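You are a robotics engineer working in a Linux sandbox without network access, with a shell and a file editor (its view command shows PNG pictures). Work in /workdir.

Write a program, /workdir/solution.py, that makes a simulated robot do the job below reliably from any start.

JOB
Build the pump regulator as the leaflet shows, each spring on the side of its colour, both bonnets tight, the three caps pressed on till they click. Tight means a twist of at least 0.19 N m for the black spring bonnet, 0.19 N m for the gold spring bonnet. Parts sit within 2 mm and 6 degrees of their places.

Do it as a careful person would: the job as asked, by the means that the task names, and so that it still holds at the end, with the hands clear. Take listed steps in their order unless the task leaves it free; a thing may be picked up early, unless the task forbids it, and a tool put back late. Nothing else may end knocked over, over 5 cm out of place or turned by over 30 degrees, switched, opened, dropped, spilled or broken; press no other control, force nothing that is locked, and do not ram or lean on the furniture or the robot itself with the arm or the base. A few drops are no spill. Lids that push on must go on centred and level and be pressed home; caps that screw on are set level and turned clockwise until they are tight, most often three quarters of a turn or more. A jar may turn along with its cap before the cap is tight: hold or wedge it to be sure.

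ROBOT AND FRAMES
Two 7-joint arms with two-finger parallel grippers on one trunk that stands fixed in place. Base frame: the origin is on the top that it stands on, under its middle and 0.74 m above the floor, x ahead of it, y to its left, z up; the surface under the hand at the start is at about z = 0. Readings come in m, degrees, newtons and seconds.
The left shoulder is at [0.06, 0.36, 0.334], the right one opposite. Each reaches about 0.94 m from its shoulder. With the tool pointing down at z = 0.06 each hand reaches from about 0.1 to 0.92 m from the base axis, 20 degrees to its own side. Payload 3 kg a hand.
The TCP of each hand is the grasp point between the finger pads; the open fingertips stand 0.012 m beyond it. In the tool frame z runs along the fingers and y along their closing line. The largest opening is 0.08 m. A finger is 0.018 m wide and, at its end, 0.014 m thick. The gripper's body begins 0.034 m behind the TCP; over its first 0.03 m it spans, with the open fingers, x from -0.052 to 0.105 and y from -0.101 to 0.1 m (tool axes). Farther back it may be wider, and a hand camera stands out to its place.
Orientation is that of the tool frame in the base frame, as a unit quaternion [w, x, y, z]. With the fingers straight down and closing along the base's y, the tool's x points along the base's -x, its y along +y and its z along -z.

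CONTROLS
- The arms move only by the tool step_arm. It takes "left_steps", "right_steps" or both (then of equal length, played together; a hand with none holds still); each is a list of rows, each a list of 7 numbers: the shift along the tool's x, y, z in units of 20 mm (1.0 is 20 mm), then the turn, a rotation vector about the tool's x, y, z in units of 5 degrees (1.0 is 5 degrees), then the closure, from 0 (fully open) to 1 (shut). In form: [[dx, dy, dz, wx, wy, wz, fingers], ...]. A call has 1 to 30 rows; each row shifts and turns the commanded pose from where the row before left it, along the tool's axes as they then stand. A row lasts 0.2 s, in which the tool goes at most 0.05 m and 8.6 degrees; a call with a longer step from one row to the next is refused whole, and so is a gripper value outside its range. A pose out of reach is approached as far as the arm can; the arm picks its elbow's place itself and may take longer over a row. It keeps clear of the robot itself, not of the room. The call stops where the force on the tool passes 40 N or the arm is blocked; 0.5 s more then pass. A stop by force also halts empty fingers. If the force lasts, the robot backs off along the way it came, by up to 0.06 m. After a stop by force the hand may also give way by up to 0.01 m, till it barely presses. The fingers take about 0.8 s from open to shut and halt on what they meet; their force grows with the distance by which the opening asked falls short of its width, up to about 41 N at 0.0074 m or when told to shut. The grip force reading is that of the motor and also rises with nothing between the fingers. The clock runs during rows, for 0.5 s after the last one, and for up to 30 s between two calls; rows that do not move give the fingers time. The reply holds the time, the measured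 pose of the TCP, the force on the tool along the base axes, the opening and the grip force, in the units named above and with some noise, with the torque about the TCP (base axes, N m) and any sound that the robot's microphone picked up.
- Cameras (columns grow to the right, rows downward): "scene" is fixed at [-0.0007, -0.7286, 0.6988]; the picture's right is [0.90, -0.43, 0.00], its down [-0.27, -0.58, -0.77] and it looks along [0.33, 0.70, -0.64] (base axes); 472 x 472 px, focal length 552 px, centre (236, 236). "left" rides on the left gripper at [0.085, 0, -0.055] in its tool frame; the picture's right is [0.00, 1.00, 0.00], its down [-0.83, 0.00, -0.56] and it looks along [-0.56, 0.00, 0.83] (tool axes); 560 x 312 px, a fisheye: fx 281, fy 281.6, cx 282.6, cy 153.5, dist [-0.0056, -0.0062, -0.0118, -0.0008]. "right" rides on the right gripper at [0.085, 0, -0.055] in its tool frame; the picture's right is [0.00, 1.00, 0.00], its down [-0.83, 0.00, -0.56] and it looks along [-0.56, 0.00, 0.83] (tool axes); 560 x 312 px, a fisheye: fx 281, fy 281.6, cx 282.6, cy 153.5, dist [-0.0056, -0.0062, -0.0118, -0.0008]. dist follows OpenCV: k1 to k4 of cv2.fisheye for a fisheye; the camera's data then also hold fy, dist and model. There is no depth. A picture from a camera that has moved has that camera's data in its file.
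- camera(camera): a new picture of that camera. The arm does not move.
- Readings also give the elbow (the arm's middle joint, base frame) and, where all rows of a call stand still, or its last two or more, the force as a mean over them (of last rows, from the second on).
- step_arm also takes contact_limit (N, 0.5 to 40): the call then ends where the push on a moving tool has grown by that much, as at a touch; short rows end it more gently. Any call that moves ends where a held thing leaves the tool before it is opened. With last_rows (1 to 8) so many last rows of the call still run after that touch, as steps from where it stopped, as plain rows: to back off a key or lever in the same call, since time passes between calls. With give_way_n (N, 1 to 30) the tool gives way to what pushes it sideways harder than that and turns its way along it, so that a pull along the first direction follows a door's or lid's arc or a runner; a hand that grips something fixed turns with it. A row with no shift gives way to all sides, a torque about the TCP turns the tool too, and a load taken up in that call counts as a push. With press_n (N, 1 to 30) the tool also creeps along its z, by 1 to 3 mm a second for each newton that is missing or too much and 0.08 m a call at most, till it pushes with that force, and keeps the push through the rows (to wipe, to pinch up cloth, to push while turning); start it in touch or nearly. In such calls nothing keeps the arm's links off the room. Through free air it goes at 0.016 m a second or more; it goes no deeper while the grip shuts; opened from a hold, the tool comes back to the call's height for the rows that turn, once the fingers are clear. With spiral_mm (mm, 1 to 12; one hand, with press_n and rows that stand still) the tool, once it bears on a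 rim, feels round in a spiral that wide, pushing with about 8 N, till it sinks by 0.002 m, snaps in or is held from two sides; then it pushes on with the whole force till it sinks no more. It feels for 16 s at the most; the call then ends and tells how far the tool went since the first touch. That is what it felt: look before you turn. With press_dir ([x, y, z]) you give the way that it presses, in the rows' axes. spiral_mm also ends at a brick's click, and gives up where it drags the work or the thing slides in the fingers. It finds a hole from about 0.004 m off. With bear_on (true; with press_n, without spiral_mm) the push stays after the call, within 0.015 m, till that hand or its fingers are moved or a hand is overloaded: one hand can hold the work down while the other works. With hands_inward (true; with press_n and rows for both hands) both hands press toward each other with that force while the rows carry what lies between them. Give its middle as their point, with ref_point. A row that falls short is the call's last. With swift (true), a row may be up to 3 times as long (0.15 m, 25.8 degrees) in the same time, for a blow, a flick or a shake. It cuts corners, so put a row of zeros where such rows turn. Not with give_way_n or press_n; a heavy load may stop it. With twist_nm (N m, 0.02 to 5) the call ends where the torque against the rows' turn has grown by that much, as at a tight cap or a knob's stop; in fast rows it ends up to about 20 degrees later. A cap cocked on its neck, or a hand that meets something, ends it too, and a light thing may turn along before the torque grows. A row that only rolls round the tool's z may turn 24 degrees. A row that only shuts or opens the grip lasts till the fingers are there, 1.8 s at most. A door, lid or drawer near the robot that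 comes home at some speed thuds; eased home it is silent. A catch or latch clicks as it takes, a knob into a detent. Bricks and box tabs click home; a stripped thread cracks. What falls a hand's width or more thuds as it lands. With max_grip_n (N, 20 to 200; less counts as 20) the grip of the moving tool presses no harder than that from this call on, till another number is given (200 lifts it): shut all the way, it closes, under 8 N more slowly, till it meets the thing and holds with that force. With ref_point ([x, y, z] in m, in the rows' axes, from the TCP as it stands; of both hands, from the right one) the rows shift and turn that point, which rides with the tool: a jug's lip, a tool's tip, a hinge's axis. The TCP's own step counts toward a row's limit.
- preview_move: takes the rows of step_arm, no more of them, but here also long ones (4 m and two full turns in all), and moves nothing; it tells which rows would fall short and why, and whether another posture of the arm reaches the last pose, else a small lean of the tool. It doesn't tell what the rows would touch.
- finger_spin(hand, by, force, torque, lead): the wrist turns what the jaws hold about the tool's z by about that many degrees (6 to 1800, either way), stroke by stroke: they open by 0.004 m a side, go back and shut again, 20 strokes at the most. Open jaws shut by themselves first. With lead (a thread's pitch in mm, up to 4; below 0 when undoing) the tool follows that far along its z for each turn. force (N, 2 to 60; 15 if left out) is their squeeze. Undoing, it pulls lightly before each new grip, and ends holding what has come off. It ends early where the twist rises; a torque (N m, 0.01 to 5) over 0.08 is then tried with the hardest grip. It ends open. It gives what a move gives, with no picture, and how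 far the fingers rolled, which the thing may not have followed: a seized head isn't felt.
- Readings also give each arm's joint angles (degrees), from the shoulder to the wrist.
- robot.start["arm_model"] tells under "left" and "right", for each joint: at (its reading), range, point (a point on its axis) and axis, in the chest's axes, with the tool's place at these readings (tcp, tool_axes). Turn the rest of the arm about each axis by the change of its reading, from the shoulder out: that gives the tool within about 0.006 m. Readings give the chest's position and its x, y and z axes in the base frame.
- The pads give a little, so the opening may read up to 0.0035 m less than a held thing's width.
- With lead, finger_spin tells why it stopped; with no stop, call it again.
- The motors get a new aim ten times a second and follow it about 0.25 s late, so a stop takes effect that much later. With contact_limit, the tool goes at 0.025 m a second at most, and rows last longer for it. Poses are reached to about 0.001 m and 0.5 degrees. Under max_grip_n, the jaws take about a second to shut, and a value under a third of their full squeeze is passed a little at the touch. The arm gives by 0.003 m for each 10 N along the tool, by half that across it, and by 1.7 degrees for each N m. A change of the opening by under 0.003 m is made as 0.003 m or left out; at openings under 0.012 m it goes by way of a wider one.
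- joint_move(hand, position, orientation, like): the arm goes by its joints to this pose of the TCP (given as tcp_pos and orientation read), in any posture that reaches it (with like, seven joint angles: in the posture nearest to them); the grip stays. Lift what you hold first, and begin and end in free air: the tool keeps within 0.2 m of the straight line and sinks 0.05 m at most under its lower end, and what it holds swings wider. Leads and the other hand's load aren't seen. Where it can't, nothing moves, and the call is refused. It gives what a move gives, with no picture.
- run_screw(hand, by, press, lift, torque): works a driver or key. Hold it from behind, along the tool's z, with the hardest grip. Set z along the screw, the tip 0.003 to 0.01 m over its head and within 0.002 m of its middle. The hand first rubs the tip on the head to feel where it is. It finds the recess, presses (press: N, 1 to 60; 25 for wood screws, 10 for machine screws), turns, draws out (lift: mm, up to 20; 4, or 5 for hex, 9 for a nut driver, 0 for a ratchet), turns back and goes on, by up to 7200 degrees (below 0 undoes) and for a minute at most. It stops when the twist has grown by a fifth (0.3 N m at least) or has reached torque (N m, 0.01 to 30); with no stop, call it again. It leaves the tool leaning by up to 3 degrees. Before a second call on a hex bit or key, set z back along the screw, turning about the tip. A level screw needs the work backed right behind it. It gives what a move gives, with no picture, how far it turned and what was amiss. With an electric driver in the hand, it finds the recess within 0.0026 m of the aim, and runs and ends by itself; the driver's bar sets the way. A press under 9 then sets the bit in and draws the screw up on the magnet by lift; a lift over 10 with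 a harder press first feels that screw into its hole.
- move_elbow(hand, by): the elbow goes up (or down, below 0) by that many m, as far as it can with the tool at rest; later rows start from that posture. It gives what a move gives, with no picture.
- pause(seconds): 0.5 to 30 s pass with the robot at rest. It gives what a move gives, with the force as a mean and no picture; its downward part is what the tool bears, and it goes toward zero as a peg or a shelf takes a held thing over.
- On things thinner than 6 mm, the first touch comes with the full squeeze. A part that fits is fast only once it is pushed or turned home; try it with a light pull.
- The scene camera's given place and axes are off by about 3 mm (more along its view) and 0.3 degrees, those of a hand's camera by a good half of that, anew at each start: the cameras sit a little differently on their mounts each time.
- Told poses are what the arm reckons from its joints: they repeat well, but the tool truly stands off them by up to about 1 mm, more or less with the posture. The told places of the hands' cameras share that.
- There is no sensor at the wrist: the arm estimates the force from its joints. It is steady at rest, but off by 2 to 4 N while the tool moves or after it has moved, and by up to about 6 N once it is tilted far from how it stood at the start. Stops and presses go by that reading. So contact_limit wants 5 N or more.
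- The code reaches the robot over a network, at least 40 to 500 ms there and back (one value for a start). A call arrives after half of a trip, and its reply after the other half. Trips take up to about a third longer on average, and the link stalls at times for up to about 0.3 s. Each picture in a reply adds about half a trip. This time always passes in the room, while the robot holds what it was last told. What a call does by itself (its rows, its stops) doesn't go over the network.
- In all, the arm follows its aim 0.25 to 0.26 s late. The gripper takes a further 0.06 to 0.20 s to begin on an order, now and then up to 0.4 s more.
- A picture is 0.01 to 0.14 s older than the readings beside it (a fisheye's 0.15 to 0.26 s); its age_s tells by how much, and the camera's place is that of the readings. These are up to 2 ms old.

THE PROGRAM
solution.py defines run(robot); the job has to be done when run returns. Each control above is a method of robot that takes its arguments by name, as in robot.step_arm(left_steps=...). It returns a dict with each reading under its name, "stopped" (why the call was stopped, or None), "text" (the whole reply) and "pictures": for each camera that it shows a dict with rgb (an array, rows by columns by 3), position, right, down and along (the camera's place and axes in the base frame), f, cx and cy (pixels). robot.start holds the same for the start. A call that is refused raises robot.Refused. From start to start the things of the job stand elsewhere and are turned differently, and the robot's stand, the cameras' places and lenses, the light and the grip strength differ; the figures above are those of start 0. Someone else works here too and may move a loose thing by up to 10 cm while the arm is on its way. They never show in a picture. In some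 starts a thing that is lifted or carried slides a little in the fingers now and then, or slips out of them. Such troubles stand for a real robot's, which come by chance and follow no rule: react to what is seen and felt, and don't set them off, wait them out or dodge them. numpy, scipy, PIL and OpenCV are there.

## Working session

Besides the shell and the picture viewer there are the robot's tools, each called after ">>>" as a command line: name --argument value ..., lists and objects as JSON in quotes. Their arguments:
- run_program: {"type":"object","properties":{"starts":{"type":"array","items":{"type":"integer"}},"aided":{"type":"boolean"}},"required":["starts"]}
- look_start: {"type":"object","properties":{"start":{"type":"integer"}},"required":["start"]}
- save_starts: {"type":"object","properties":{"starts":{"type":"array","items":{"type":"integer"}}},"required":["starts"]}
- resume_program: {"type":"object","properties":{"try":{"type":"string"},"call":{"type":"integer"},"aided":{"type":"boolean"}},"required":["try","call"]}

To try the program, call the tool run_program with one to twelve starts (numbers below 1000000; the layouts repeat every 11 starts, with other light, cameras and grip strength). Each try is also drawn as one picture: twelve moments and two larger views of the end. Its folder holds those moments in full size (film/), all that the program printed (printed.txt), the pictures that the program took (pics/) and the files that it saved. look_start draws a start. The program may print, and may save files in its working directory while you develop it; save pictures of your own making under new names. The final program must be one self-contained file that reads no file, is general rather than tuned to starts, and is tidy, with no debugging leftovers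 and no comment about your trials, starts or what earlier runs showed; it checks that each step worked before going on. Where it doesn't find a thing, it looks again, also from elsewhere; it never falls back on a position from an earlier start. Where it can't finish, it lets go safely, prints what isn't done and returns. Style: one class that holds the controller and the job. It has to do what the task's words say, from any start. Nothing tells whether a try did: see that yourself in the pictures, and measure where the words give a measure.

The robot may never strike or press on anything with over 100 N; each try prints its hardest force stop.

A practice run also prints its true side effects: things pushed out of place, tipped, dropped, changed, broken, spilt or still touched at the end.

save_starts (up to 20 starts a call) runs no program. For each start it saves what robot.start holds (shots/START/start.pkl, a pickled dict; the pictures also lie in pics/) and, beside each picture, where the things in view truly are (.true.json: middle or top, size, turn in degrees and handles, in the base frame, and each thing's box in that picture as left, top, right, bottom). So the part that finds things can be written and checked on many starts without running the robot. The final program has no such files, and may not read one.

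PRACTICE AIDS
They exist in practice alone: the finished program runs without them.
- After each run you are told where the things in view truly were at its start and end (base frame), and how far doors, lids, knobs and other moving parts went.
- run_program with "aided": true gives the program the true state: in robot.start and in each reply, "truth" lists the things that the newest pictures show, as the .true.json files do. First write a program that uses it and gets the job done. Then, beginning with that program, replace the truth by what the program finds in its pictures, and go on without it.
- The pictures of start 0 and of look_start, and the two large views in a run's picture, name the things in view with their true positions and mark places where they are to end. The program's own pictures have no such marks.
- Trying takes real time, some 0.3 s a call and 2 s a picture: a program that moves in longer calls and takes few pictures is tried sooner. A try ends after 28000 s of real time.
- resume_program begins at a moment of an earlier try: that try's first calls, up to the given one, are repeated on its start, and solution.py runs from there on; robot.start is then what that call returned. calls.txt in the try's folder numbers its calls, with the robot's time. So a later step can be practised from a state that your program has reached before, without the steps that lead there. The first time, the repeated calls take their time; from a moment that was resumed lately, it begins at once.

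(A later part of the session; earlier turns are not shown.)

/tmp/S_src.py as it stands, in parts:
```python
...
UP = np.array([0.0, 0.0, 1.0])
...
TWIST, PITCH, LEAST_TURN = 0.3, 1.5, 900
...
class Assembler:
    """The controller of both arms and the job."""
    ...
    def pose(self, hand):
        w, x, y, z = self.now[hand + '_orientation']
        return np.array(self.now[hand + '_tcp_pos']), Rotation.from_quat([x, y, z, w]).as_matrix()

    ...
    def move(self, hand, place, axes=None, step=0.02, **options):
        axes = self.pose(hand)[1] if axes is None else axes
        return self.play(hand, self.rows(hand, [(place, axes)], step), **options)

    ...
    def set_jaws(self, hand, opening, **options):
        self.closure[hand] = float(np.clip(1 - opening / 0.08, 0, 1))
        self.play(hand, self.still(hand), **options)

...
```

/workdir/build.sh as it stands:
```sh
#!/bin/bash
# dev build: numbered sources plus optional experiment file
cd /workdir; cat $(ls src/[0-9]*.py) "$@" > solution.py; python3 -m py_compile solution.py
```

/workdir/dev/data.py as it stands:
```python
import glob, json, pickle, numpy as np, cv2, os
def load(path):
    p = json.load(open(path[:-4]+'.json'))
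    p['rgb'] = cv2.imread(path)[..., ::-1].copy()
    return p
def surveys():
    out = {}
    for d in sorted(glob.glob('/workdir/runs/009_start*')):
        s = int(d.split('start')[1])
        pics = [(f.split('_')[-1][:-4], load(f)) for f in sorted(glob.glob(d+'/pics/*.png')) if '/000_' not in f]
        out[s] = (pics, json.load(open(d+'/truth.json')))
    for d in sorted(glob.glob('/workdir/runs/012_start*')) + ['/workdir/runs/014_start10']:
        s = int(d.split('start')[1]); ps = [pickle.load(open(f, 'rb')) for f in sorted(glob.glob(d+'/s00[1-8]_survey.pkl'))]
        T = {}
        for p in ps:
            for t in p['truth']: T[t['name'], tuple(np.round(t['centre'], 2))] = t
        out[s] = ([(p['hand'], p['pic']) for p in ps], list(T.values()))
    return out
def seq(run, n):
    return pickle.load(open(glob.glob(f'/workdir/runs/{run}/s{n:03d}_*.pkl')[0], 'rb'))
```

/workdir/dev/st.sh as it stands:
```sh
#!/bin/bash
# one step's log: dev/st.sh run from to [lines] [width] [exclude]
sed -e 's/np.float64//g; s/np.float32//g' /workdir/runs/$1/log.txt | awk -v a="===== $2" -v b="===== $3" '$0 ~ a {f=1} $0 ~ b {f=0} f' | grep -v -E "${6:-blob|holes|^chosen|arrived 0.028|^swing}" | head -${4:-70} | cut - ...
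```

View /tmp/a.png

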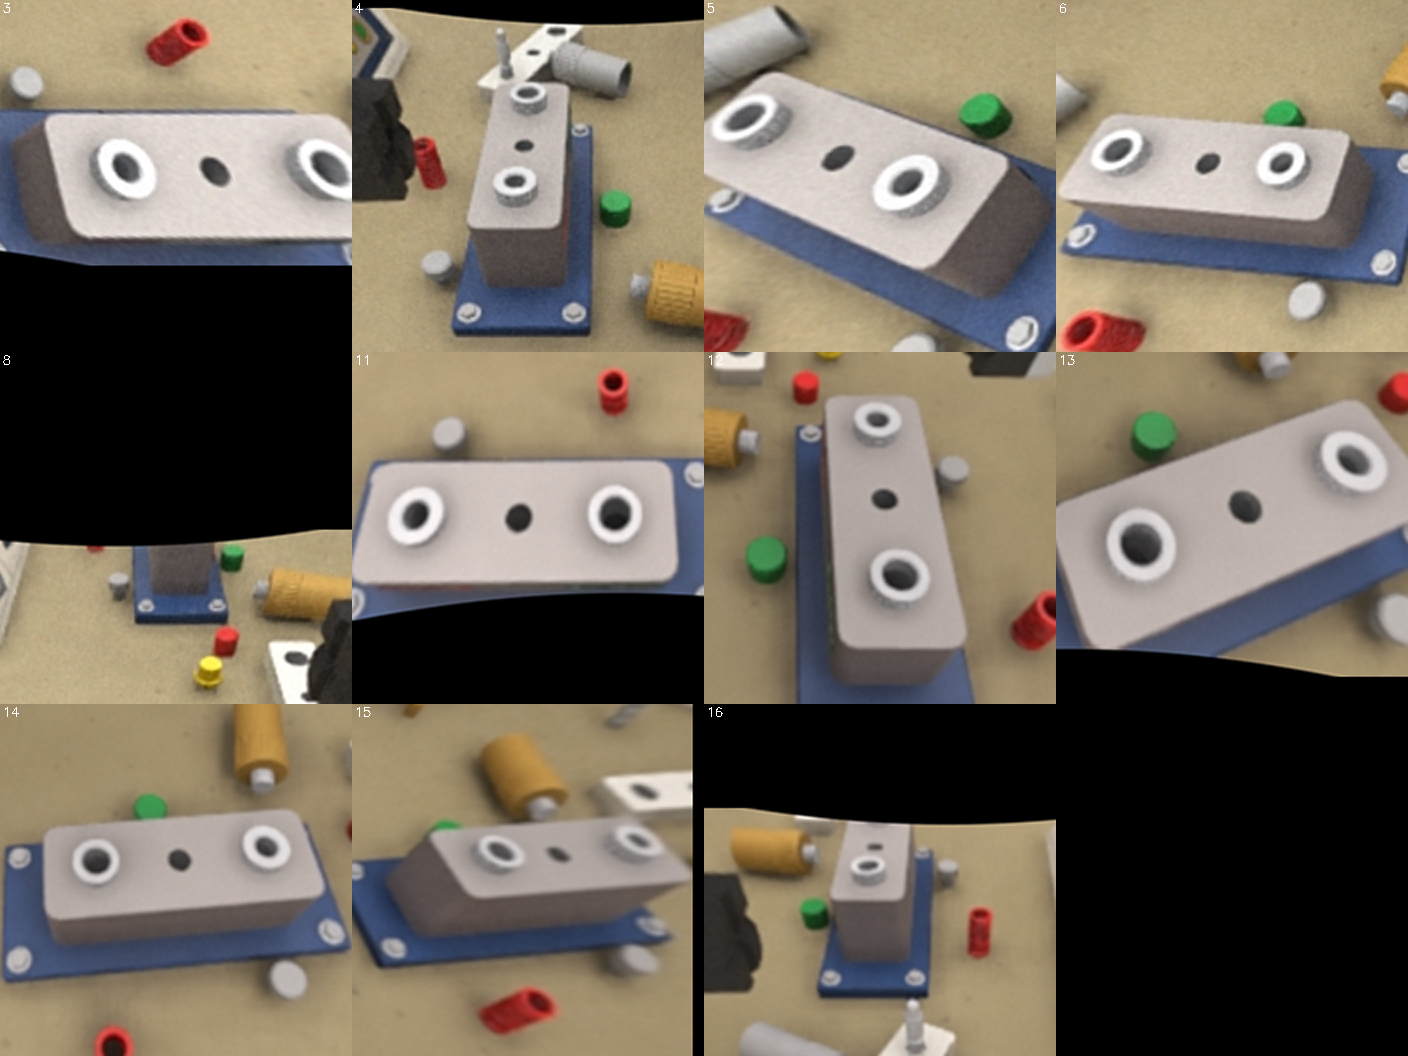

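```bash
cd /workdir && dev/st.sh 030_start54 "gold" "red tamper" 60 260 'holes|^chosen|arrived|^swing|elbow|\[pic|confirm' | tail -22; dev/st.sh 030_start52 "gold" "red tamper" 80 260 'holes|^chosen|arrived|^swing|elbow|\[pic|confirm' | tail -12
```

```text
  try 5.3 left [0.42   0.385  0.0571] [270.  50.   0.] 0.0549 ((0.016), (0.0), 25, 55)
travel left [0.42   0.385  0.0921] [-90.  50.   0.] top 0.092 miss 0.0009 None [19.4, 17.1, -40.4, 147.0, 63.7, 67.9, -163.5]
   set down 0.7 [0.4196 0.3848 0.0578] F [ 0.4 -1.6 -2.2] T [0.39, -0.1, 0.28] w 0.0389 36.1 stopped in row 9 (left hand): the force on the tool changed by as much as was asked; the commanded pose now lies on the row's line, as far along as the tool got t 1038
  try 5.0 left [0.4199 0.385  0.064 ] [60  0  0] 0.055 ((0.016), (1.0), 11, 10)
travel left [0.4199 0.385  0.124 ] [60.  0.  0.] top 0.124 miss 0.0008 None [98.9, 45.1, -90.5, 157.1, 68.5, 49.9, 9.7]
         truth gold spring bonnet upright [0.4188 0.3847 0.042 ] err [-2.2 -0.3  0. ] tilt 0 age 0
         truth gold spring bonnet upright [0.4188 0.3845 0.042 ] err [-2.2 -0.5  0. ] tilt 0 age 0
   shut [0.4182 0.3842 0.0643] F [ 1.8 -1.9  2.7] T [0.15, 0.07, 0.22] w 0.0385 36.0 None t 1060.0
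  try 3.5 left [0.3186 0.033  0.1993] [ 0. -0.  0.] 0.0505 ((0.016), (0.0), 22, 38)
travel left [0.3186 0.033  0.2243] [-0. -0.  0.] top 0.224 miss 0.0012 None [159.1, 40.7, -106.8, 147.2, 47.4, 57.7, 17.2]
   sits gold spring bonnet 0.68 [-0.   0.4 -0.6] w 0.0385 0.0385
         truth gold spring bonnet upright [0.3191 0.0326 0.2015] err [-0.9  0.6 -0.5] tilt 0 age 0
   shows spring guide 0.57 [(0.84)]
   peck (0, 0) sunk 58.4 of 51.0 [0.3183 0.0331 0.1379] F [-0.3 -1.6 -2.6] T [0.23, -0.22, 0.11] w 0.0385 36.3 stopped in row 4 (left hand): the force on the tool changed by as much as was asked; the commanded pose now lies on the row's line, as far along as t
   spin 111.0 [0.3201 0.0345 0.1392] F [-6.4  7.4 22.6] T [0.22, -0.12, 0.04] w 0.0381 35.5 the force on the tool passed its limit at 53 N (the readings are from after the stop); the commanded pose is now the measured one t 1085.2
   spin 0.0 [0.3201 0.0345 0.1391] F [ 1.6 -4.9 -6.5] T [0.09, -0.22, 0.08] w 0.0381 35.4 the force on the tool passed its limit at 60 N (the readings are from after the stop); the commanded pose is now the measured one t 1087.2
   spin 0.0 [0.3201 0.0345 0.1392] F [ 2.6 -2.7 -0.4] T [0.26, -0.24, 0.01] w 0.0381 35.7 the force on the tool passed its limit at 48 N (the readings are from after the stop); the commanded pose is now the measured one t 1088.3
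   spin 0.0 [0.3201 0.0345 0.1392] F [ 2.3 -2.6  2.3] T [0.27, -0.17, 0.03] w 0.0381 36.7 the force on the tool passed its limit at 48 N (the readings are from after the stop); the commanded pose is now the measured one t 1089.5
   spin 0.0 [0.3201 0.0346 0.1392] F [ 5.3 -6.7 -7.8] T [0.34, -0.08, 0.07] w 0.0381 36.1 the force on the tool passed its limit at 57 N (the readings are from after the stop); the commanded pose is now the measured one t 1090.8
   spin 0.0 [0.3201 0.0345 0.1391] F [ 1.9 -4.6 -3.7] T [0.3, -0.18, 0.07] w 0.0381 36.3 the force on the tool passed its limit at 50 N (the readings are from after the stop); the commanded pose is now the measured one t 1091.5
travel left [0.44 0.44 0.36] [-0.  0.  0.] top 0.36 miss 0.0016 None [111.3, 45.5, -132.5, 141.3, 32.6, 75.8, -40.3]
END 1106.3
         truth gold spring bonnet upright [ 0.4898 -0.21    0.042 ] err [-0.2 -0.   0. ] tilt 0 age 0
   shut [ 0.4902 -0.2101  0.0638] F [-0.2 -0.2  2.1] T [0.08, -0.08, 0.1] w 0.0383 30.3 None t 950.6
  try 3.5 right [ 0.3201 -0.0185  0.1988] [ 0. -0.  0.] 0.0503 ((0.016), (0.0), 24, 38)
travel right [ 0.3201 -0.0185  0.2238] [-0. -0.  0.] top 0.224 miss 0.0017 None [12.0, -13.6, 41.5, 148.0, 13.2, 43.4, 42.8]
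   sits gold spring bonnet 0.66 [ 0.  -0.7  0.1] w 0.0383 0.0383
         truth gold spring bonnet upright [ 0.3201 -0.0181  0.2005] err [ 0.1 -0.1  0.5] tilt 0 age 0
   shows spring guide 0.58 [(0.89)]
   peck (0, 0) sunk 58.4 of 51.0 [ 0.3198 -0.018   0.1374] F [ 1.3  0.3 -1.9] T [0.34, 0.12, -0.01] w 0.0383 29.2 stopped in row 3 (right hand): the force on the tool changed by as much as was asked; the commanded pose now lies on the row's line, as far along 
   spin 720.0 [ 0.3203 -0.018   0.1353] F [-0.4 -0.8  1.6] T [0.24, -0.05, 0.03] w 0.0583 0.1 None t 1018.5
   spin 40.0 [ 0.3199 -0.0184  0.1349] F [1.5 1.2 1.7] T [0.03, 0.16, 0.08] w 0.0383 30.0 the force on the tool passed its limit at 75 N (the readings are from after the stop); the commanded pose is now the measured one t 1029.3
   spin 672.0 [ 0.319  -0.0188  0.1317] F [ 0.3 -1.8  0. ] T [0.25, 0.03, 0.03] w 0.059 0.1 the twist at the wrist rose to the torque asked for t 1079.3
   twist [ 0.319  -0.0188  0.1317] F [ 0.4 -1.  -0.2] T [0.22, 0.01, -0.24] w 0.0389 29.5 stopped in row 3 (right hand): the torque grew by the amount asked; the commanded pose is now the measured one t 1081.5
```

```bash
cd /workdir && dev/st.sh 030_start57 "gold" "red tamper" 70 230 'holes|^chosen|arrived|\[pic|confirm' | head -42; echo; dev/st.sh 030_start58 "spring seat" "xxx" 200 230 'holes|^chosen|arrived|\[pic|confirm|truth [^s]' | tail -22
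```

```text
===== gold spring bonnet -1 833.7
  try 5.3 left [0.3964 0.428  0.0232] [-17.  33.  -8.] 0.063 ((0.016), (0.0), 12, 23)
travel left [0.3964 0.428  0.0832] [-17.  33.  -8.] top 0.177 miss 0.2641 stopped in row 2 (left hand): the force on the tool passed its limit at 61 N (the readings are from after the stop); the commanded pose is now the measured 
travel left [0.44 0.44 0.36] [-0.  0.  0.] top 0.36 miss 0.369 stopped in row 2 (left hand): the force on the tool passed its limit at 46 N (the readings are from after the stop); the commanded pose is now the measured one [42.4, 
travel left [0.3071 0.1839 0.42  ] [-115.    1.   -1.] top 0.42 miss 0.2897 stopped in row 2 (left hand): the force on the tool passed its limit at 50 N (the readings are from after the stop); the commanded pose is now the measure
travel left [0.3071 0.1839 0.42  ] [-115.    5.   19.] top 0.42 miss 0.0008 None [40.7, -61.6, -4.5, 159.1, -4.1, 63.5, -76.2]
swing left [-11.2, -29.4, -0.7, 143.6, -0.3, 66.0, -11.5] None 842.1
UPSET the hand did not get there
  try 7.3 left [0.3969 0.4296 0.0276] [-17.  20. -15.] 0.063 ((0.016), (0.2), 12, 15)
travel left [0.3969 0.4296 0.0876] [-17.  20. -15.] top 0.36 miss 0.002 None [36.5, 2.6, -47.7, 161.5, 80.2, 24.5, -101.9]
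   elbow [36.3, 2.8, -47.6, 161.4, 80.1, 24.5, -101.9] 845.9
         truth gold spring bonnet lying [0.4138 0.4214 0.0194] err [ 2.8 -1.6  0.4] tilt 89 age 0
UPSET the part lies a little otherwise
travel left [0.44 0.44 0.36] [-0.  0.  0.] top 0.36 miss 0.0007 None [-12.9, -29.5, 1.1, 143.8, 0.4, 65.7, -12.4]
swing left [-11.4, -29.6, -0.3, 143.9, -0.2, 65.6, -11.8] None 851.0
  try 7.3 left [0.4    0.4279 0.0276] [-17.  20. -15.] 0.063 ((0.016), (0.2), 12, 15)
travel left [0.4    0.4279 0.0876] [-17.  20. -15.] top 0.36 miss 0.0006 None [33.5, 2.7, -44.7, 161.3, 78.8, 24.8, -100.1]
   elbow [33.5, 2.5, -44.6, 161.4, 78.5, 24.6, -99.9] 854.4
         truth gold spring bonnet lying [0.4135 0.4213 0.0194] err [ 2.5 -1.7  0.4] tilt 89 age 0
         truth gold spring bonnet lying [0.4142 0.4213 0.0194] err [ 3.2 -1.7  0.4] tilt 89 age 0
   shut [0.4001 0.4276 0.0271] F [-0.8  2.9  1.4] T [-0.16, -0.06, -0.13] w 0.0385 23.3 None t 862.2
  try 4.8 left [0.4239 0.4266 0.0575] [ 60. -69.   0.] 0.0545 ((0.016), (0.0), 51, 88)
travel left [0.4239 0.4266 0.0925] [ 60. -69.   0.] top 0.092 miss 0.0009 None [12.7, 42.2, -40.8, 119.3, 46.1, 105.1, -1.5]
   elbow [-8.7, 34.2, -18.5, 120.9, 37.2, 96.1, 7.3] 871.9
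   set down 1.1 [0.4237 0.4268 0.0586] F [-4.3  2.7 -4.6] T [-0.06, -0.18, 0.54] w 0.0382 22.9 stopped in row 9 (left hand): the force on the tool changed by as much as was asked; the commanded pose now lies on the row's line, as 
  try 4.9 left [0.4197 0.4202 0.064 ] [180   0   0] 0.055 ((0.016), (1.0), 11, 10)
travel left [0.4197 0.4202 0.124 ] [-180.    0.    0.] top 0.134 miss 0.0007 None [23.0, -5.7, -34.4, 162.3, -8.2, 23.1, -183.4]
   elbow [23.0, -5.7, -34.4, 162.3, -8.2, 23.0, -183.4] 890.5
         truth gold spring bonnet upright [0.4184 0.4193 0.042 ] err [0.4 0.3 0. ] tilt 0 age 0
         truth gold spring bonnet upright [0.4184 0.4192 0.042 ] err [0.4 0.2 0. ] tilt 0 age 0
   shut [0.4181 0.4188 0.0645] F [0.1 0.2 0.7] T [0.07, -0.14, -0.21] w 0.039 22.6 None t 901.6
  try 3.7 left [0.3197 0.0826 0.1995] [0. 0. 0.] 0.051000000000000004 ((0.016), (0.0), 16, 38)
travel left [0.3197 0.0826 0.2245] [-0.  0.  0.] top 0.224 miss 0.0027 None [25.7, -20.6, 22.7, 157.0, 11.3, 42.8, 38.6]
   sits gold spring bonnet 0.72 [ 0.   0.1 -0.4] w 0.039 0.039
         truth gold spring bonnet upright [0.3187 0.0822 0.1994] err [-0.3  0.2 -0.6] tilt 0 age 0
   shows spring guide 0.63 [(0.93)]
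   peck (0, 0) sunk 58.4 of 51.0 [0.3201 0.0826 0.1381] F [-0.7  1.3 -0.3] T [-0.23, -0.39, -0.03] w 0.039 23.0 stopped in row 3 (left hand): the force on the tool changed by as much as was asked; the commanded pose now lies on th
   spin 720.0 [0.3194 0.0824 0.1351] F [ 1.6 -0.1 -0.2] T [0.11, -0.03, -0.05] w 0.0598 0.0 None t 964.8
   spin 671.0 [0.3196 0.0819 0.1318] F [-0.4  2.   2.4] T [0.08, 0.06, -0.15] w 0.0595 0.1 the twist at the wrist rose to the torque asked for t 1024.9
   twist [0.3196 0.0819 0.1317] F [-0.6  1.9  2.6] T [0.08, 0.04, -0.15] w 0.0385 22.9 stopped in row 3 (left hand): the torque grew by the amount asked; the commanded pose is now the measured one t 1027.1

  try 5.4 left [ 0.1752 -0.21    0.015 ] [180.  10.   0.] 0.0358 ((0.016), (0.0), 56, 30)
   preview 5 left hand would fall short: row 1 (row 1: the arm would meet the other arm; short by 0.013 m and 0.0 degrees; another posture of t
  try 5.4 left [ 0.1752 -0.2099  0.015 ] [210.  10.   0.] 0.0358 ((0.016), (0.0), 52, 21)
   preview 5 left hand would fall short: row 1 (row 1: the arm would meet the other arm; short by 0.013 m and 0.0 degrees; another posture of t
  try 5.5 left [ 0.1752 -0.1751  0.015 ] [150.  10.   0.] 0.0358 ((0.016), (0.0), 52, 32)
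   preview 6 left hand would fall short: row 1 (row 1: the arm would meet the other arm; short by 0.015 m and 0.0 degrees; another posture of t
  try 5.5 left [ 0.1752 -0.175   0.015 ] [180.  10.   0.] 0.0358 ((0.016), (0.0), 49, 26)
   preview 6 left hand would fall short: row 1 (row 1: the arm would meet the other arm; short by 0.013 m and 0.0 degrees; another posture of t
  try 5.5 left [ 0.1752 -0.1749  0.015 ] [210.  10.   0.] 0.0358 ((0.016), (0.0), 45, 18)
   preview 6 left hand would fall short: row 1 (row 1: the arm would meet the other arm; short by 0.013 m and 0.0 degrees; another posture of t
  try 5.5 left [ 0.1402 -0.2099  0.015 ] [210.  10.   0.] 0.0358 ((0.016), (0.0), 51, 20)
   preview 5 left hand would fall short: row 1 (row 1: the arm would meet the other arm; short by 0.013 m and 0.0 degrees; another posture of t
  try 5.6 left [ 0.1402 -0.1749  0.015 ] [210.  10.   0.] 0.0358 ((0.016), (0.0), 43, 16)
   preview 6 left hand would fall short: row 1 (row 1: the arm would meet the other arm; short by 0.013 m and 0.0 degrees; another posture of t
  try 5.7 left [ 0.1752 -0.2449  0.015 ] [210.  10.   0.] 0.0358 ((0.016), (0.0), 58, 25)
   preview 5 left hand would fall short: row 1 (row 1: the arm would meet the other arm; short by 0.013 m and 0.0 degrees; another posture of t
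  try 5.7 left [ 0.1751 -0.2448  0.015 ] [240.  10.   0.] 0.0358 ((0.016), (0.0), 50, 17)
   preview 7 left hand would fall short: row 1 (row 1: the arm would meet the other arm; short by 0.013 m and 0.0 degrees; another posture of t
  try 5.7 left [ 0.175  -0.1752  0.015 ] [90. 10.  0.] 0.0358 ((0.016), (0.0), 20, 36)
   preview 10 left hand would fall short: row 1, 2 (row 1: the arm would meet the other arm; short by 0.016 m and 0.0 degrees; another posture o
  try 5.7 left [ 0.1402 -0.14    0.015 ] [180.  10.   0.] 0.0358 ((0.016), (0.0), 40, 21)
   preview 6 left hand would fall short: row 1 (row 1: the arm would meet the other arm; short by 0.013 m and 0.0 degrees; another posture of t
```

```bash
cd /workdir && dev/st.sh 030_start58 "spring seat" "xxx" 200 230 'holes|^chosen|arrived 0.028|\[pic|confirm|truth|blob' | head -26;  tail -14 runs/030_start58/log.txt | cut -c1-220; dev/st.sh 030_start57 "black" "gold" 70 250 'holes|^chosen|arrived|\[pic|confirm' | tail -8; grep -h -E '^   (spin|twist)' runs/0{26,27,28,30}*/log.txt | grep twist\ \\[ | cut -c1-40 | tr '\n' ' '
```

```text
===== spring seat 1 414.0
travel right [ 0.44 -0.44  0.36] [-0.  0.  0.] top 0.36 miss 0.0027 None [12.7, -32.3, -21.5, 143.6, -12.5, 67.2, -0.7]
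swing right [-78.5, -13.8, -0.7, 126.6, -0.1, 67.3, -34.4] None 425.4
swing left [-11.7, -29.5, -0.1, 143.7, -0.2, 65.9, -11.6] None 428.2
  try 3.9 left [ 0.2008 -0.2029  0.014 ] [0 0 0] 0.037000000000000005 ((0.016), (0.5), 43, 25)
travel left [ 0.2008 -0.2029  0.074 ] [-0.  0.  0.] top 0.36 miss 0.0006 None [46.3, 33.4, 28.9, 119.1, -28.6, 34.2, 95.0]
   elbow [53.3, 31.4, 21.8, 119.7, -21.5, 32.5, 90.4] 437.3
      review spring seat 0.13 fit -0.99 seen 1.0 [-5. -1.  0.]
UPSET something has been moved
look round [ 0.2008 -0.2029  0.0075]
  try 3.4 left [ 0.1708 -0.2029  0.14  ] [0 0 0] 0.08 ((0.016), (0.0), 40, 37)
travel left [ 0.1708 -0.2029  0.14  ] [-0.  0.  0.] top 0.14 miss 0.0005 None [52.7, 22.7, 26.3, 121.7, -15.5, 38.9, 89.1]
  try 3.4 left [ 0.2158 -0.2289  0.14  ] [120   0   0] 0.08 ((0.016), (0.0), 44, 41)
travel left [ 0.2158 -0.2289  0.14  ] [120.   0.   0.] top 0.14 miss 0.0007 None [19.8, 46.6, 61.5, 110.8, -50.9, 55.3, -133.3]
travel left [0.44 0.44 0.36] [-0.  0.  0.] top 0.36 miss 0.0019 None [-63.1, -41.6, 43.6, 142.1, 28.8, 72.9, -37.1]
swing left [-11.7, -29.5, -0.3, 143.8, 0.0, 65.6, -11.7] None 465.4
  try 3.4 left [ 0.2158 -0.177   0.14  ] [240   0   0] 0.08 ((0.016), (0.0), 49, 36)
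travel left [ 0.2158 -0.177   0.14  ] [-120.    0.    0.] top 0.36 miss 0.0036 None [40.0, 22.1, 34.0, 125.0, -19.7, 38.4, -32.5]
   flip 0.73 0.43
  try 4.7 left [ 0.1651 -0.2543  0.014 ] [210   0   0] 0.037000000000000005 ((0.007), (0.0), 57, 30)
   preview 6 left hand would fall short: row 4, 5, 6 (row 4: the arm would meet the other arm; short by 0.026 m and 8.0 degrees; no clear postu
  try 4.7 left [ 0.1651 -0.2543  0.014 ] [220   0   0] 0.037000000000000005 ((0.007), (0.0), 57, 30)
   preview 6 left hand would fall short: row 4, 5, 6 (row 4: the arm would meet the other arm; short by 0.027 m and 6.0 degrees; no clear postu
  try 4.7 left [ 0.1651 -0.2543  0.014 ] [230   0   0] 0.037000000000000005 ((0.007), (0.0), 57, 30)
   preview 6 left hand would fall short: row 4, 5, 6 (row 4: the arm would meet the other arm; short by 0.027 m and 3.0 degrees; no clear postu
  try 4.7 left [ 0.1651 -0.2543  0.014 ] [240   0   0] 0.037000000000000005 ((0.007), (0.0), 57, 30)
   preview 7 left hand would fall short: row 1 (row 1: the arm would meet the other arm; short by 0.013 m and 0.0 degrees; another posture of t
  try 6.9 left [ 0.1402 -0.1751  0.015 ] [150.  10.   0.] 0.0358 (np.float64(0.007), np.float64(0.0), 50, 31)
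   preview 6 left hand would fall short: row 1, 5, 6 (row 1: the arm would meet the other arm; short by 0.017 m and 0.0 degrees; no clear postu
  try 6.9 left [ 0.3498 -0.175   0.015 ] [ 0. 10.  0.] 0.0358 (np.float64(0.016), np.float64(0.0), 43, 22)
   preview 13 left hand would fall short: row 1 (row 1: the arm would meet the other arm; short by 0.013 m and 0.0 degrees; another posture of t
  try 6.9 left [ 0.3501 -0.1748  0.015 ] [240.  10.   0.] 0.0358 (np.float64(0.016), np.float64(0.0), 54, 21)
   preview 8 left hand would fall short: row 1 (row 1: the arm would meet the other arm; short by 0.013 m and 0.0 degrees; another posture of t
   preview 20 left hand would fall short: row 1 (row 1: the arm would meet the other arm; short by 0.014 m and 0.0 degrees; another posture of t
   preview 9 left hand would fall short: row 1, 2, 3, 4, 5, 6, 7 (row 1: the arm would meet the other arm; short by 0.045 m and 0.0 degrees; an
   preview 9 left hand would fall short: row 1, 2, 3, 4, 5, 6, 7 (row 1: the arm would meet the other arm; short by 0.045 m and 0.0 degrees; an
   preview 9 left hand would fall short: row 1, 2, 3, 4, 5, 6, 7 (row 1: the arm would meet the other arm; short by 0.045 m and 0.0 degrees; no
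   preview 9 left hand would fall short: row 1, 2, 3, 4, 5, 6, 7 (row 1: the arm would meet the other arm; short by 0.045 m and 0.0 degrees; an
   preview 9 left hand would fall short: row 1, 2, 3, 4, 5, 6, 7, 8 (row 1: the arm would meet the other arm; short by 0.045 m and 0.0 degrees;
END 548.8
   elbow [42.1, -32.8, -8.2, 167.5, -6.2, 45.2, 39.4] 710.2
   sits black spring bonnet 0.51 [-0.  -0.   4.1] w 0.0351 0.0351
         truth black spring bonnet upright [0.3193 0.1781 0.2022] err [-1.7  0.1 -0.8] tilt 0 age 0
   shows spring guide 0.65 [(0.9)]
   peck (0, 0) sunk 59.2 of 51.0 [0.3195 0.1782 0.1369] F [ 0.   0.  -2.6] T [0.02, -0.21, -0.13] w 0.0351 22.8 stopped in row 3 (left hand): the force on the tool changed by as much as was asked; the commanded pose now lies on the row's line, as far
   spin 720.0 [0.3193 0.178  0.1337] F [-0.2  1.4  0.2] T [-0.27, -0.23, -0.18] w 0.0541 0.0 None t 764.8
   spin 673.0 [0.3197 0.1779 0.1298] F [-1.4  0.9  0.7] T [0.2, -0.12, -0.06] w 0.0538 0.1 the twist at the wrist rose to the torque asked for t 824.2
   twist [0.3196 0.178  0.1298] F [-0.7  0.3 -0.1] T [0.26, 0.02, -0.28] w 0.0346 23.1 stopped in row 3 (left hand): the torque grew by the amount asked; the commanded pose is now the measured one t 826.9
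   twist [ 0.3206 -0.0219  0.1309] F [-0    twist [ 0.3203 -0.1184  0.1308] F [-0    twist [0.3201 0.128  0.1306] F [1.  0    twist [0.3196 0.0316 0.13  ] F [-0.2     twist [ 0.3201 -0.0215  0.1298] F [ 0    twist [ 0.3199 -0.118   0.1325] F [ 0    twist [0.3196 0.1782 0.1316] F [-0.1     twist [0.3198 0.0827 0.1301] F [ 0.3     twist [0.3195 0.177  0.1312] F [ 0.4     twist [0.3204 0.0815 0.1322] F [0.1 1    twist [0.3199 0.1779 0.1315] F [-2.      twist [0.3204 0.0824 0.1322] F [-0.2     twist [ 0.3201 -0.0225  0.1335] F [-0    twist [ 0.3198 -0.1189  0.1299] F [-1    twist [0.3196 0.1781 0.1295] F [0.2 0    twist [0.3205 0.0824 0.1322] F [-1.6     twist [0.32   0.0797 0.1356] F [-1.2     twist [ 0.3204 -0.0167  0.1304] F [-0    twist [0.3195 0.1776 0.1311] F [0.1 1    twist [0.3195 0.0822 0.1308] F [ 0.6     twist [0.3195 0.0785 0.1316] F [-0.4     twist [ 0.319  -0.0188  0.1317] F [ 0    twist [0.319  0.1282 0.1314] F [ 0.8     twist [ 0.3202 -0.0219  0.1319] F [ 0    twist [ 0.3195 -0.1173  0.1316] F [ 0    twist [0.3196 0.178  0.1298] F [-0.7     twist [0.3196 0.0819 0.1317] F [-0.6     twist [0.3201 0.0778 0.1312] F [0.9 1    twist [ 0.3204 -0.0175  0.1318] F [-0 
```

```bash
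cd /workdir && head -c 900 runs/029_start49/printed.txt; echo; sed -n 60,90p dev/lab.py; grep -n -B3 -A9 ' 826.9 s' runs/030_start57/calls.txt | cut -c1-60; grep -n -B3 -A2 finger_spin runs/030_start54/calls.txt | tail -14; dev/st.sh 030_start54 "gold" "red tamper" 60 200 'holes|^chosen|arrived|\[pic|confirm|truth|spin' | grep -E 'elbow|travel|swing'; grep -E 'force on the tool passed' runs/030_start57/log.txt | sed 's/stopped in.*measured one//'
```

```text
['stopped', 'text', 't', 'left_tcp_pos', 'left_orientation', 'left_contact_force', 'left_torque', 'left_grip_width', 'left_grasp_force', 'left_joint angles', 'left_elbow', 'left hand out of reach, approached as far as the arm can', 'right_tcp_pos', 'right_orientation', 'right_contact_force', 'right_torque', 'right_grip_width', 'right_grasp_force', 'right_joint angles', 'right_elbow', 'chest position', 'chest axes', 'head pan, tilt', 'stops so far', 'left hand would fall short', 'pictures', 'arm_model']
[ 0.2755 -0.1724  0.0772] [93.6, 40.8, -10.5, 109.5, 117.3, -22.6, -65.9]
0 left hand would fall short: row 4, 5, 6, 7 (row 4: joint 5, 6 at its end (1 is at the shoulder); short by 0.019 m and 0.0 degrees; another posture of the arm reaches the last pose)
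15 every row is in reach
-15 left hand would fall short: row 3, 4, 5, 6, 7 (row 3: joint 5, 6 at its end (1 is at the shoulder); short 
        v['n'] = (n - 1) % 14; vs.append(v)
        for t in v['truth']: T[t['name'], tuple(np.round(t['centre'], 2))] = t
    y = [t for t in T.values() if t['name'] == 'right spool carrier'][0]['centre'][1] - 0.24
    return a, vs, list(T.values()), np.array([0.32, round(y, 2), 0])

def restore(run, n, a=None):
    """Assembler and view as they were at picture n of a run of the real job."""
    p = seq(run, n); s = int(run.split('start')[1])
    if a is None: a = fresh(s)
    st = p['state']
    for h in st['cameras']:
        a.cameras[h] = {**({'lens': a.cameras[h]['lens']} if 'lens' in a.cameras[h] else {}), **st['cameras'][h]}
    for k in ('things', 'carriers', 'body', 'leaflet', 'held'): setattr(a, k, st[k])
    a.active = p['hand']
    v = mkview(a, p['hand'], p['pic'], p['now']); v['truth'] = p['truth']; v['tag'] = p['tag']; v['n'] = n
    return a, v
def tags(run): return [(int(os.path.basename(f)[1:4]), os.path.basename(f)[5:-4]) for f in sorted(glob.glob(f'/workdir/runs/{run}/s*.pkl'))]
481-481 764.8 s finger_spin
482-482 824.2 s finger_spin
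483-483 825.9 s step_arm
484:484 826.9 s step_arm
485-485 832.5 s step_arm
486-486 833.7 s step_arm
487-487 834.1 s preview_move
488-488 835.1 s step_arm
489-489 835.2 s preview_move
490-490 836.1 s step_arm
491-491 836.2 s preview_move
492-492 837.1 s step_arm
493-493 837.2 s preview_move
545-545 1003.4 s step_arm
546-546 1004.5 s step_arm
--
587-587 1070.8 s step_arm
588-588 1077.4 s step_arm
589-589 1078.9 s step_arm
590:590 1085.2 s finger_spin
591:591 1087.2 s finger_spin
592:592 1088.3 s finger_spin
593:593 1089.5 s finger_spin
594:594 1090.8 s finger_spin
595:595 1091.5 s finger_spin
596-596 1092.9 s step_arm
597-597 1094.3 s step_arm
travel left [0.3694 0.4185 0.0797] [-27. -39.   0.] top 0.177 miss 0.0004 None [36.0, 14.7, -36.2, 148.3, -11.4, 55.0, -20.1]
   elbow [36.0, 14.9, -36.1, 148.2, -11.4, 55.0, -20.1] 1013.9
travel left [0.42   0.385  0.0921] [-90.  50.   0.] top 0.092 miss 0.0009 None [19.4, 17.1, -40.4, 147.0, 63.7, 67.9, -163.5]
   elbow [0.3, 13.8, -21.5, 147.6, 59.8, 63.1, -161.2] 1033.7
travel left [0.4199 0.385  0.124 ] [60.  0.  0.] top 0.124 miss 0.0008 None [98.9, 45.1, -90.5, 157.1, 68.5, 49.9, 9.7]
   elbow [115.7, 11.2, -113.6, 162.2, 26.0, 24.7, 37.7] 1049.7
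travel left [0.3186 0.033  0.2243] [-0. -0.  0.] top 0.224 miss 0.0012 None [159.1, 40.7, -106.8, 147.2, 47.4, 57.7, 17.2]
   elbow [163.7, 33.1, -110.7, 148.1, 39.8, 52.6, 22.6] 1067.9
travel left [0.44 0.44 0.36] [-0.  0.  0.] top 0.36 miss 0.0016 None [111.3, 45.5, -132.5, 141.3, 32.6, 75.8, -40.3]
swing left [-77.8, -13.7, -1.4, 126.7, -0.3, 67.1, -34.0] None 1106.3
travel left [0.3964 0.428  0.0832] [-17.  33.  -8.] top 0.177 miss 0.2641  [42.4, -15.8, -8.8, 172.9, -3.5, 23.7, -78.0]
travel left [0.44 0.44 0.36] [-0.  0.  0.] top 0.36 miss 0.369  [42.4, -15.8, -8.9, 172.9, -3.4, 23.7, -78.1]
travel left [0.3071 0.1839 0.42  ] [-115.    1.   -1.] top 0.42 miss 0.2897  [42.5, -16.0, -8.9, 172.8, -3.2, 24.4, -78.2]
```

```bash
cd /workdir && cat > src/exp7.py <<'EOF'

def run(robot):
    a = Assembler(robot)
    hand = a.active = 'left'
    def show(tag):
        print(tag, '|', ' | '.join(l for l in a.now['text'].split('\n') if not l.startswith(('right', 'chest', 'truth', 'head'))))
    show('start')
    a.set_jaws(hand, 0.049); show('jaws')
    a.move(hand, a.pose(hand)[0] + 0.035 * UP, step=0.01); show('up')
EOF
./build.sh src/exp7.py
```

```text
(no output)
```

>>> resume_program --try "030_start57" --call 484

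```text
start 57: the program ran to its end; ended at 834 s after 2 calls; force stops 1, the hardest at 69 N; side effects: rg bonnet red is still touched; picture: runs/031_start57/film.png
truly, at the start (base frame, m): pressure spool middle [0.23, -0.06, 0.033], turned -90.0 degrees; red regulator spring middle [0.285, -0.187, 0.018], turned -39.0 degrees; spring guide middle [0.424, -0.199, 0.011], turned 77.0 degrees; spring seat middle [0.205, 0.194, 0.008], turned -112.0 degrees; green regulator spring middle [0.198, 0.535, 0.018], turned 116.0 degrees; spring guide middle [0.382, 0.195, 0.011], turned 126.0 degrees; damping jet middle [0.263, 0.042, 0.009], turned 145.0 degrees; black spring bonnet middle [0.328, -0.052, 0.017], turned -137.0 degrees; gold spring bonnet middle [0.411, 0.423, 0.019], turned -17.0 degrees; green tamper cap middle [0.256, 0.193, 0.009], turned 107.0 degrees; jet cap middle [0.133, 0.244, 0.012], turned -94.0 degrees; regulator leaflet middle [0.564, 0.136, 0.133], turned -92.0 degrees; right spool carrier middle [0.23, 0.37, 0.009], turned -90.0 degrees; left spool carrier middle [0.23, -0.11, 0.009], turned -90.0 degrees
truly, at the end (base frame, m): pressure spool middle [0.32, 0.178, 0.062], turned 149.0 degrees; red regulator spring middle [0.319, 0.178, 0.105], turned -38.0 degrees; spring guide middle [0.319, 0.178, 0.122], turned 78.0 degrees; spring seat middle [0.32, 0.178, 0.086], turned -113.0 degrees; green regulator spring middle [0.319, 0.082, 0.105], turned -101.0 degrees; spring guide middle [0.318, 0.082, 0.122], turned -54.0 degrees; damping jet middle [0.32, 0.13, 0.048], turned -35.0 degrees; black spring bonnet middle [0.32, 0.178, 0.109], turned -131.0 degrees; gold spring bonnet middle [0.411, 0.423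, 0.019], turned -17.0 degrees; green tamper cap middle [0.256, 0.193, 0.009], turned 107.0 degrees; jet cap middle [0.32, 0.13, 0.071], turned 156.0 degrees; right spool carrier middle [0.23, 0.37, 0.009], turned -90.0 degrees; regulator leaflet middle [0.564, 0.136, 0.133], turned -92.0 degrees; left spool carrier middle [0.23, -0.11, 0.009], turned -90.0 degrees; valve coil middle [0.363, -0.835, 0.022], turned -90.0 degrees; valve coil middle [0.363, -0.76, 0.022], turned -90.0 degrees
start | t: 826.9 | left_tcp_pos: [0.3193, 0.178, 0.1294] | left_orientation: [0.004, 0.844, 0.536, -0.008] | left_contact_force: [-0.7, 0.3, -0.1] | left_torque: [0.26, 0.02, -0.28] | left_grip_width: 0.0346 | left_grasp_force: 23.2 | left_joint angles: [42.7, -13.5, -9.4, 171.1, -3.1, 22.3, -78.8] | left_elbow: [0.0731, 0.3661, 0.66] | left joints allow a turn about the tool's z of: [170.0, -240.0] | stopped in row 3 (left hand): the torque grew by the amount asked; the commanded pose is now the measured one
jaws | t: 832.5 | left_tcp_pos: [0.3152, 0.1802, 0.1294] | left_orientation: [0.003, 0.844, 0.537, -0.006] | left_contact_force: [-16.1, 7.3, 5.9] | left_mean force: [-15.12, 7.12, 5.71] | left_torque: [0.16, -0.42, -0.21] | left_grip_width: 0.045 | left_grasp_force: 0.1 | left_joint angles: [42.3, -14.3, -8.9, 172.0, -3.7, 22.2, -78.0] | left_elbow: [0.0691, 0.3689, 0.6601] | left joints allow a turn about the tool's z of: [170.0, -240.0]
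up | t: 833.7 | left_tcp_pos: [0.3133, 0.181, 0.1299] | left_orientation: [-0.003, 0.844, 0.536, -0.01] | left_contact_force: [-0.7, 1.1, -0.7] | left_torque: [0.0, -0.27, -0.16] | left_grip_width: 0.0486 | left_grasp_force: 0.1 | left_joint angles: [42.6, -14.6, -9.1, 171.8, -3.3, 23.5, -78.4] | left_elbow: [0.0681, 0.3702, 0.6599] | left joints allow a turn about the tool's z of: [170.0, -240.0] | stops so far: 1, the hardest at 69 N | stopped in row 4 (left hand): the force on the tool passed its limit at 69 N (the readings are from after the stop); the commanded pose is now the measured one
```

```bash
cd /workdir && grep -n -B1 finger_spin runs/030_start52/calls.txt | tail -5; cat > src/exp7.py <<'EOF'

def run(robot):
    a = Assembler(robot)
    hand = a.active = 'right'
    def show(tag):
        print(tag, '|', ' | '.join(l for l in a.now['text'].split('\n') if not l.startswith(('left', 'chest', 'truth', 'head'))))
    show('start')
    a.now = robot.finger_spin(hand=hand, by=720, force=30, torque=TWIST, lead=PITCH); show('spin')
EOF
./build.sh src/exp7.py
```

```text
--
562-562 967.9 s step_arm
563:563 1018.5 s finger_spin
564:564 1029.3 s finger_spin
565:565 1079.3 s finger_spin
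```

>>> resume_program --try "030_start52" --call 563

```text
start 52: the program ran to its end; ended at 1078 s after 1 calls; force stops 0; side effects: none; picture: runs/032_start52/film.png
truly, at the start (base frame, m): pressure spool middle [0.225, -0.211, 0.033], turned -83.0 degrees; spring seat middle [0.376, 0.257, 0.008], turned 117.0 degrees; red regulator spring middle [0.345, -0.161, 0.018], turned 70.0 degrees; spring guide middle [0.357, -0.355, 0.011], turned 172.0 degrees; flow spool middle [0.316, 0.276, 0.027], turned -5.0 degrees; spring seat middle [0.399, 0.053, 0.008], turned 66.0 degrees; green regulator spring middle [0.335, 0.159, 0.018], turned 35.0 degrees; spring guide middle [0.168, 0.147, 0.011], turned 124.0 degrees; damping jet middle [0.209, 0.107, 0.009], turned -105.0 degrees; black spring bonnet middle [0.399, 0.134, 0.017], turned -104.0 degrees; red tamper cap middle [0.229, 0.147, 0.009], turned -116.0 degrees; gold spring bonnet middle [0.237, 0.007, 0.019], turned -105.0 degrees; green tamper cap middle [0.376, -0.245, 0.009], turned -94.0 degrees; jet cap middle [0.171, -0.02, 0.012], turned 14.0 degrees; regulator leaflet middle [0.567, 0.135, 0.133], turned -94.0 degrees
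truly, at the end (base frame, m): spring seat middle [0.32, 0.078, 0.086], turned 67.0 degrees; red regulator spring middle [0.319, 0.078, 0.105], turned -51.0 degrees; flow spool middle [0.32, -0.018, 0.062], turned -4.0 degrees; spring seat middle [0.32, -0.018, 0.086], turned -134.0 degrees; green regulator spring middle [0.32, -0.018, 0.105], turned -75.0 degrees; black spring bonnet middle [0.32, 0.078, 0.109], turned 136.0 degrees; red tamper cap middle [0.229, 0.147, 0.009], turned -116.0 degrees; gold spring bonnet middle [0.32, -0.018, 0.109], turned -31.0 degrees; green tamper cap middle [0.376, -0.245, 0.009], turned -94.0 degrees; jet cap middle [0.32, 0.03, 0.071], turned 173.0 degrees; left spool carrier middle [0.231, -0.261, 0.009], turned -83.0 degrees; regulator leaflet middle [0.567, 0.135, 0.133], turned -94.0 degrees; right spool carrier middle [0.23, 0.27, 0.009], turned -90.0 degrees
start | t: 1018.5 | right_tcp_pos: [0.32, -0.018, 0.1351] | right_orientation: [-0.007, 0.003, 1.0, 0.002] | right_contact_force: [-0.4, -0.8, 1.6] | right_mean force: [-0.27, -0.51, 1.27] | right_torque: [0.24, -0.05, 0.03] | right_grip_width: 0.0583 | right_grasp_force: 0.0 | right_joint angles: [21.8, 2.5, 30.4, 150.7, -1.1, 27.5, 53.4] | right_elbow: [0.1229, -0.2902, 0.6472] | fingers rolled: 720.0 | strokes: 5
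spin | t: 1078.3 | right_tcp_pos: [0.3196, -0.0182, 0.1313] | right_orientation: [0.001, -0.518, 0.855, 0.003] | right_contact_force: [1.0, 2.7, 0.6] | right_mean force: [0.93, 2.59, 0.6] | right_torque: [0.0, 0.14, 0.0] | right_grip_width: 0.0581 | right_grasp_force: 0.1 | right_joint angles: [23.6, 3.0, 28.6, 151.2, -2.7, 26.0, -7.8] | right_elbow: [0.1249, -0.2879, 0.646] | fingers rolled: 676.0 | strokes: 6 | stopped: the twist at the wrist rose to the torque asked for
```

```bash
cd /workdir && cat runs/032*/printed.txt
```

```text
start | t: 1018.5 | right_tcp_pos: [0.32, -0.018, 0.1351] | right_orientation: [-0.007, 0.003, 1.0, 0.002] | right_contact_force: [-0.4, -0.8, 1.6] | right_mean force: [-0.27, -0.51, 1.27] | right_torque: [0.24, -0.05, 0.03] | right_grip_width: 0.0583 | right_grasp_force: 0.0 | right_joint angles: [21.8, 2.5, 30.4, 150.7, -1.1, 27.5, 53.4] | right_elbow: [0.1229, -0.2902, 0.6472] | fingers rolled: 720.0 | strokes: 5
spin | t: 1078.3 | right_tcp_pos: [0.3196, -0.0182, 0.1313] | right_orientation: [0.001, -0.518, 0.855, 0.003] | right_contact_force: [1.0, 2.7, 0.6] | right_mean force: [0.93, 2.59, 0.6] | right_torque: [0.0, 0.14, 0.0] | right_grip_width: 0.0581 | right_grasp_force: 0.1 | right_joint angles: [23.6, 3.0, 28.6, 151.2, -2.7, 26.0, -7.8] | right_elbow: [0.1249, -0.2879, 0.646] | fingers rolled: 676.0 | strokes: 6 | stopped: the twist at the wrist rose to the torque asked for
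```

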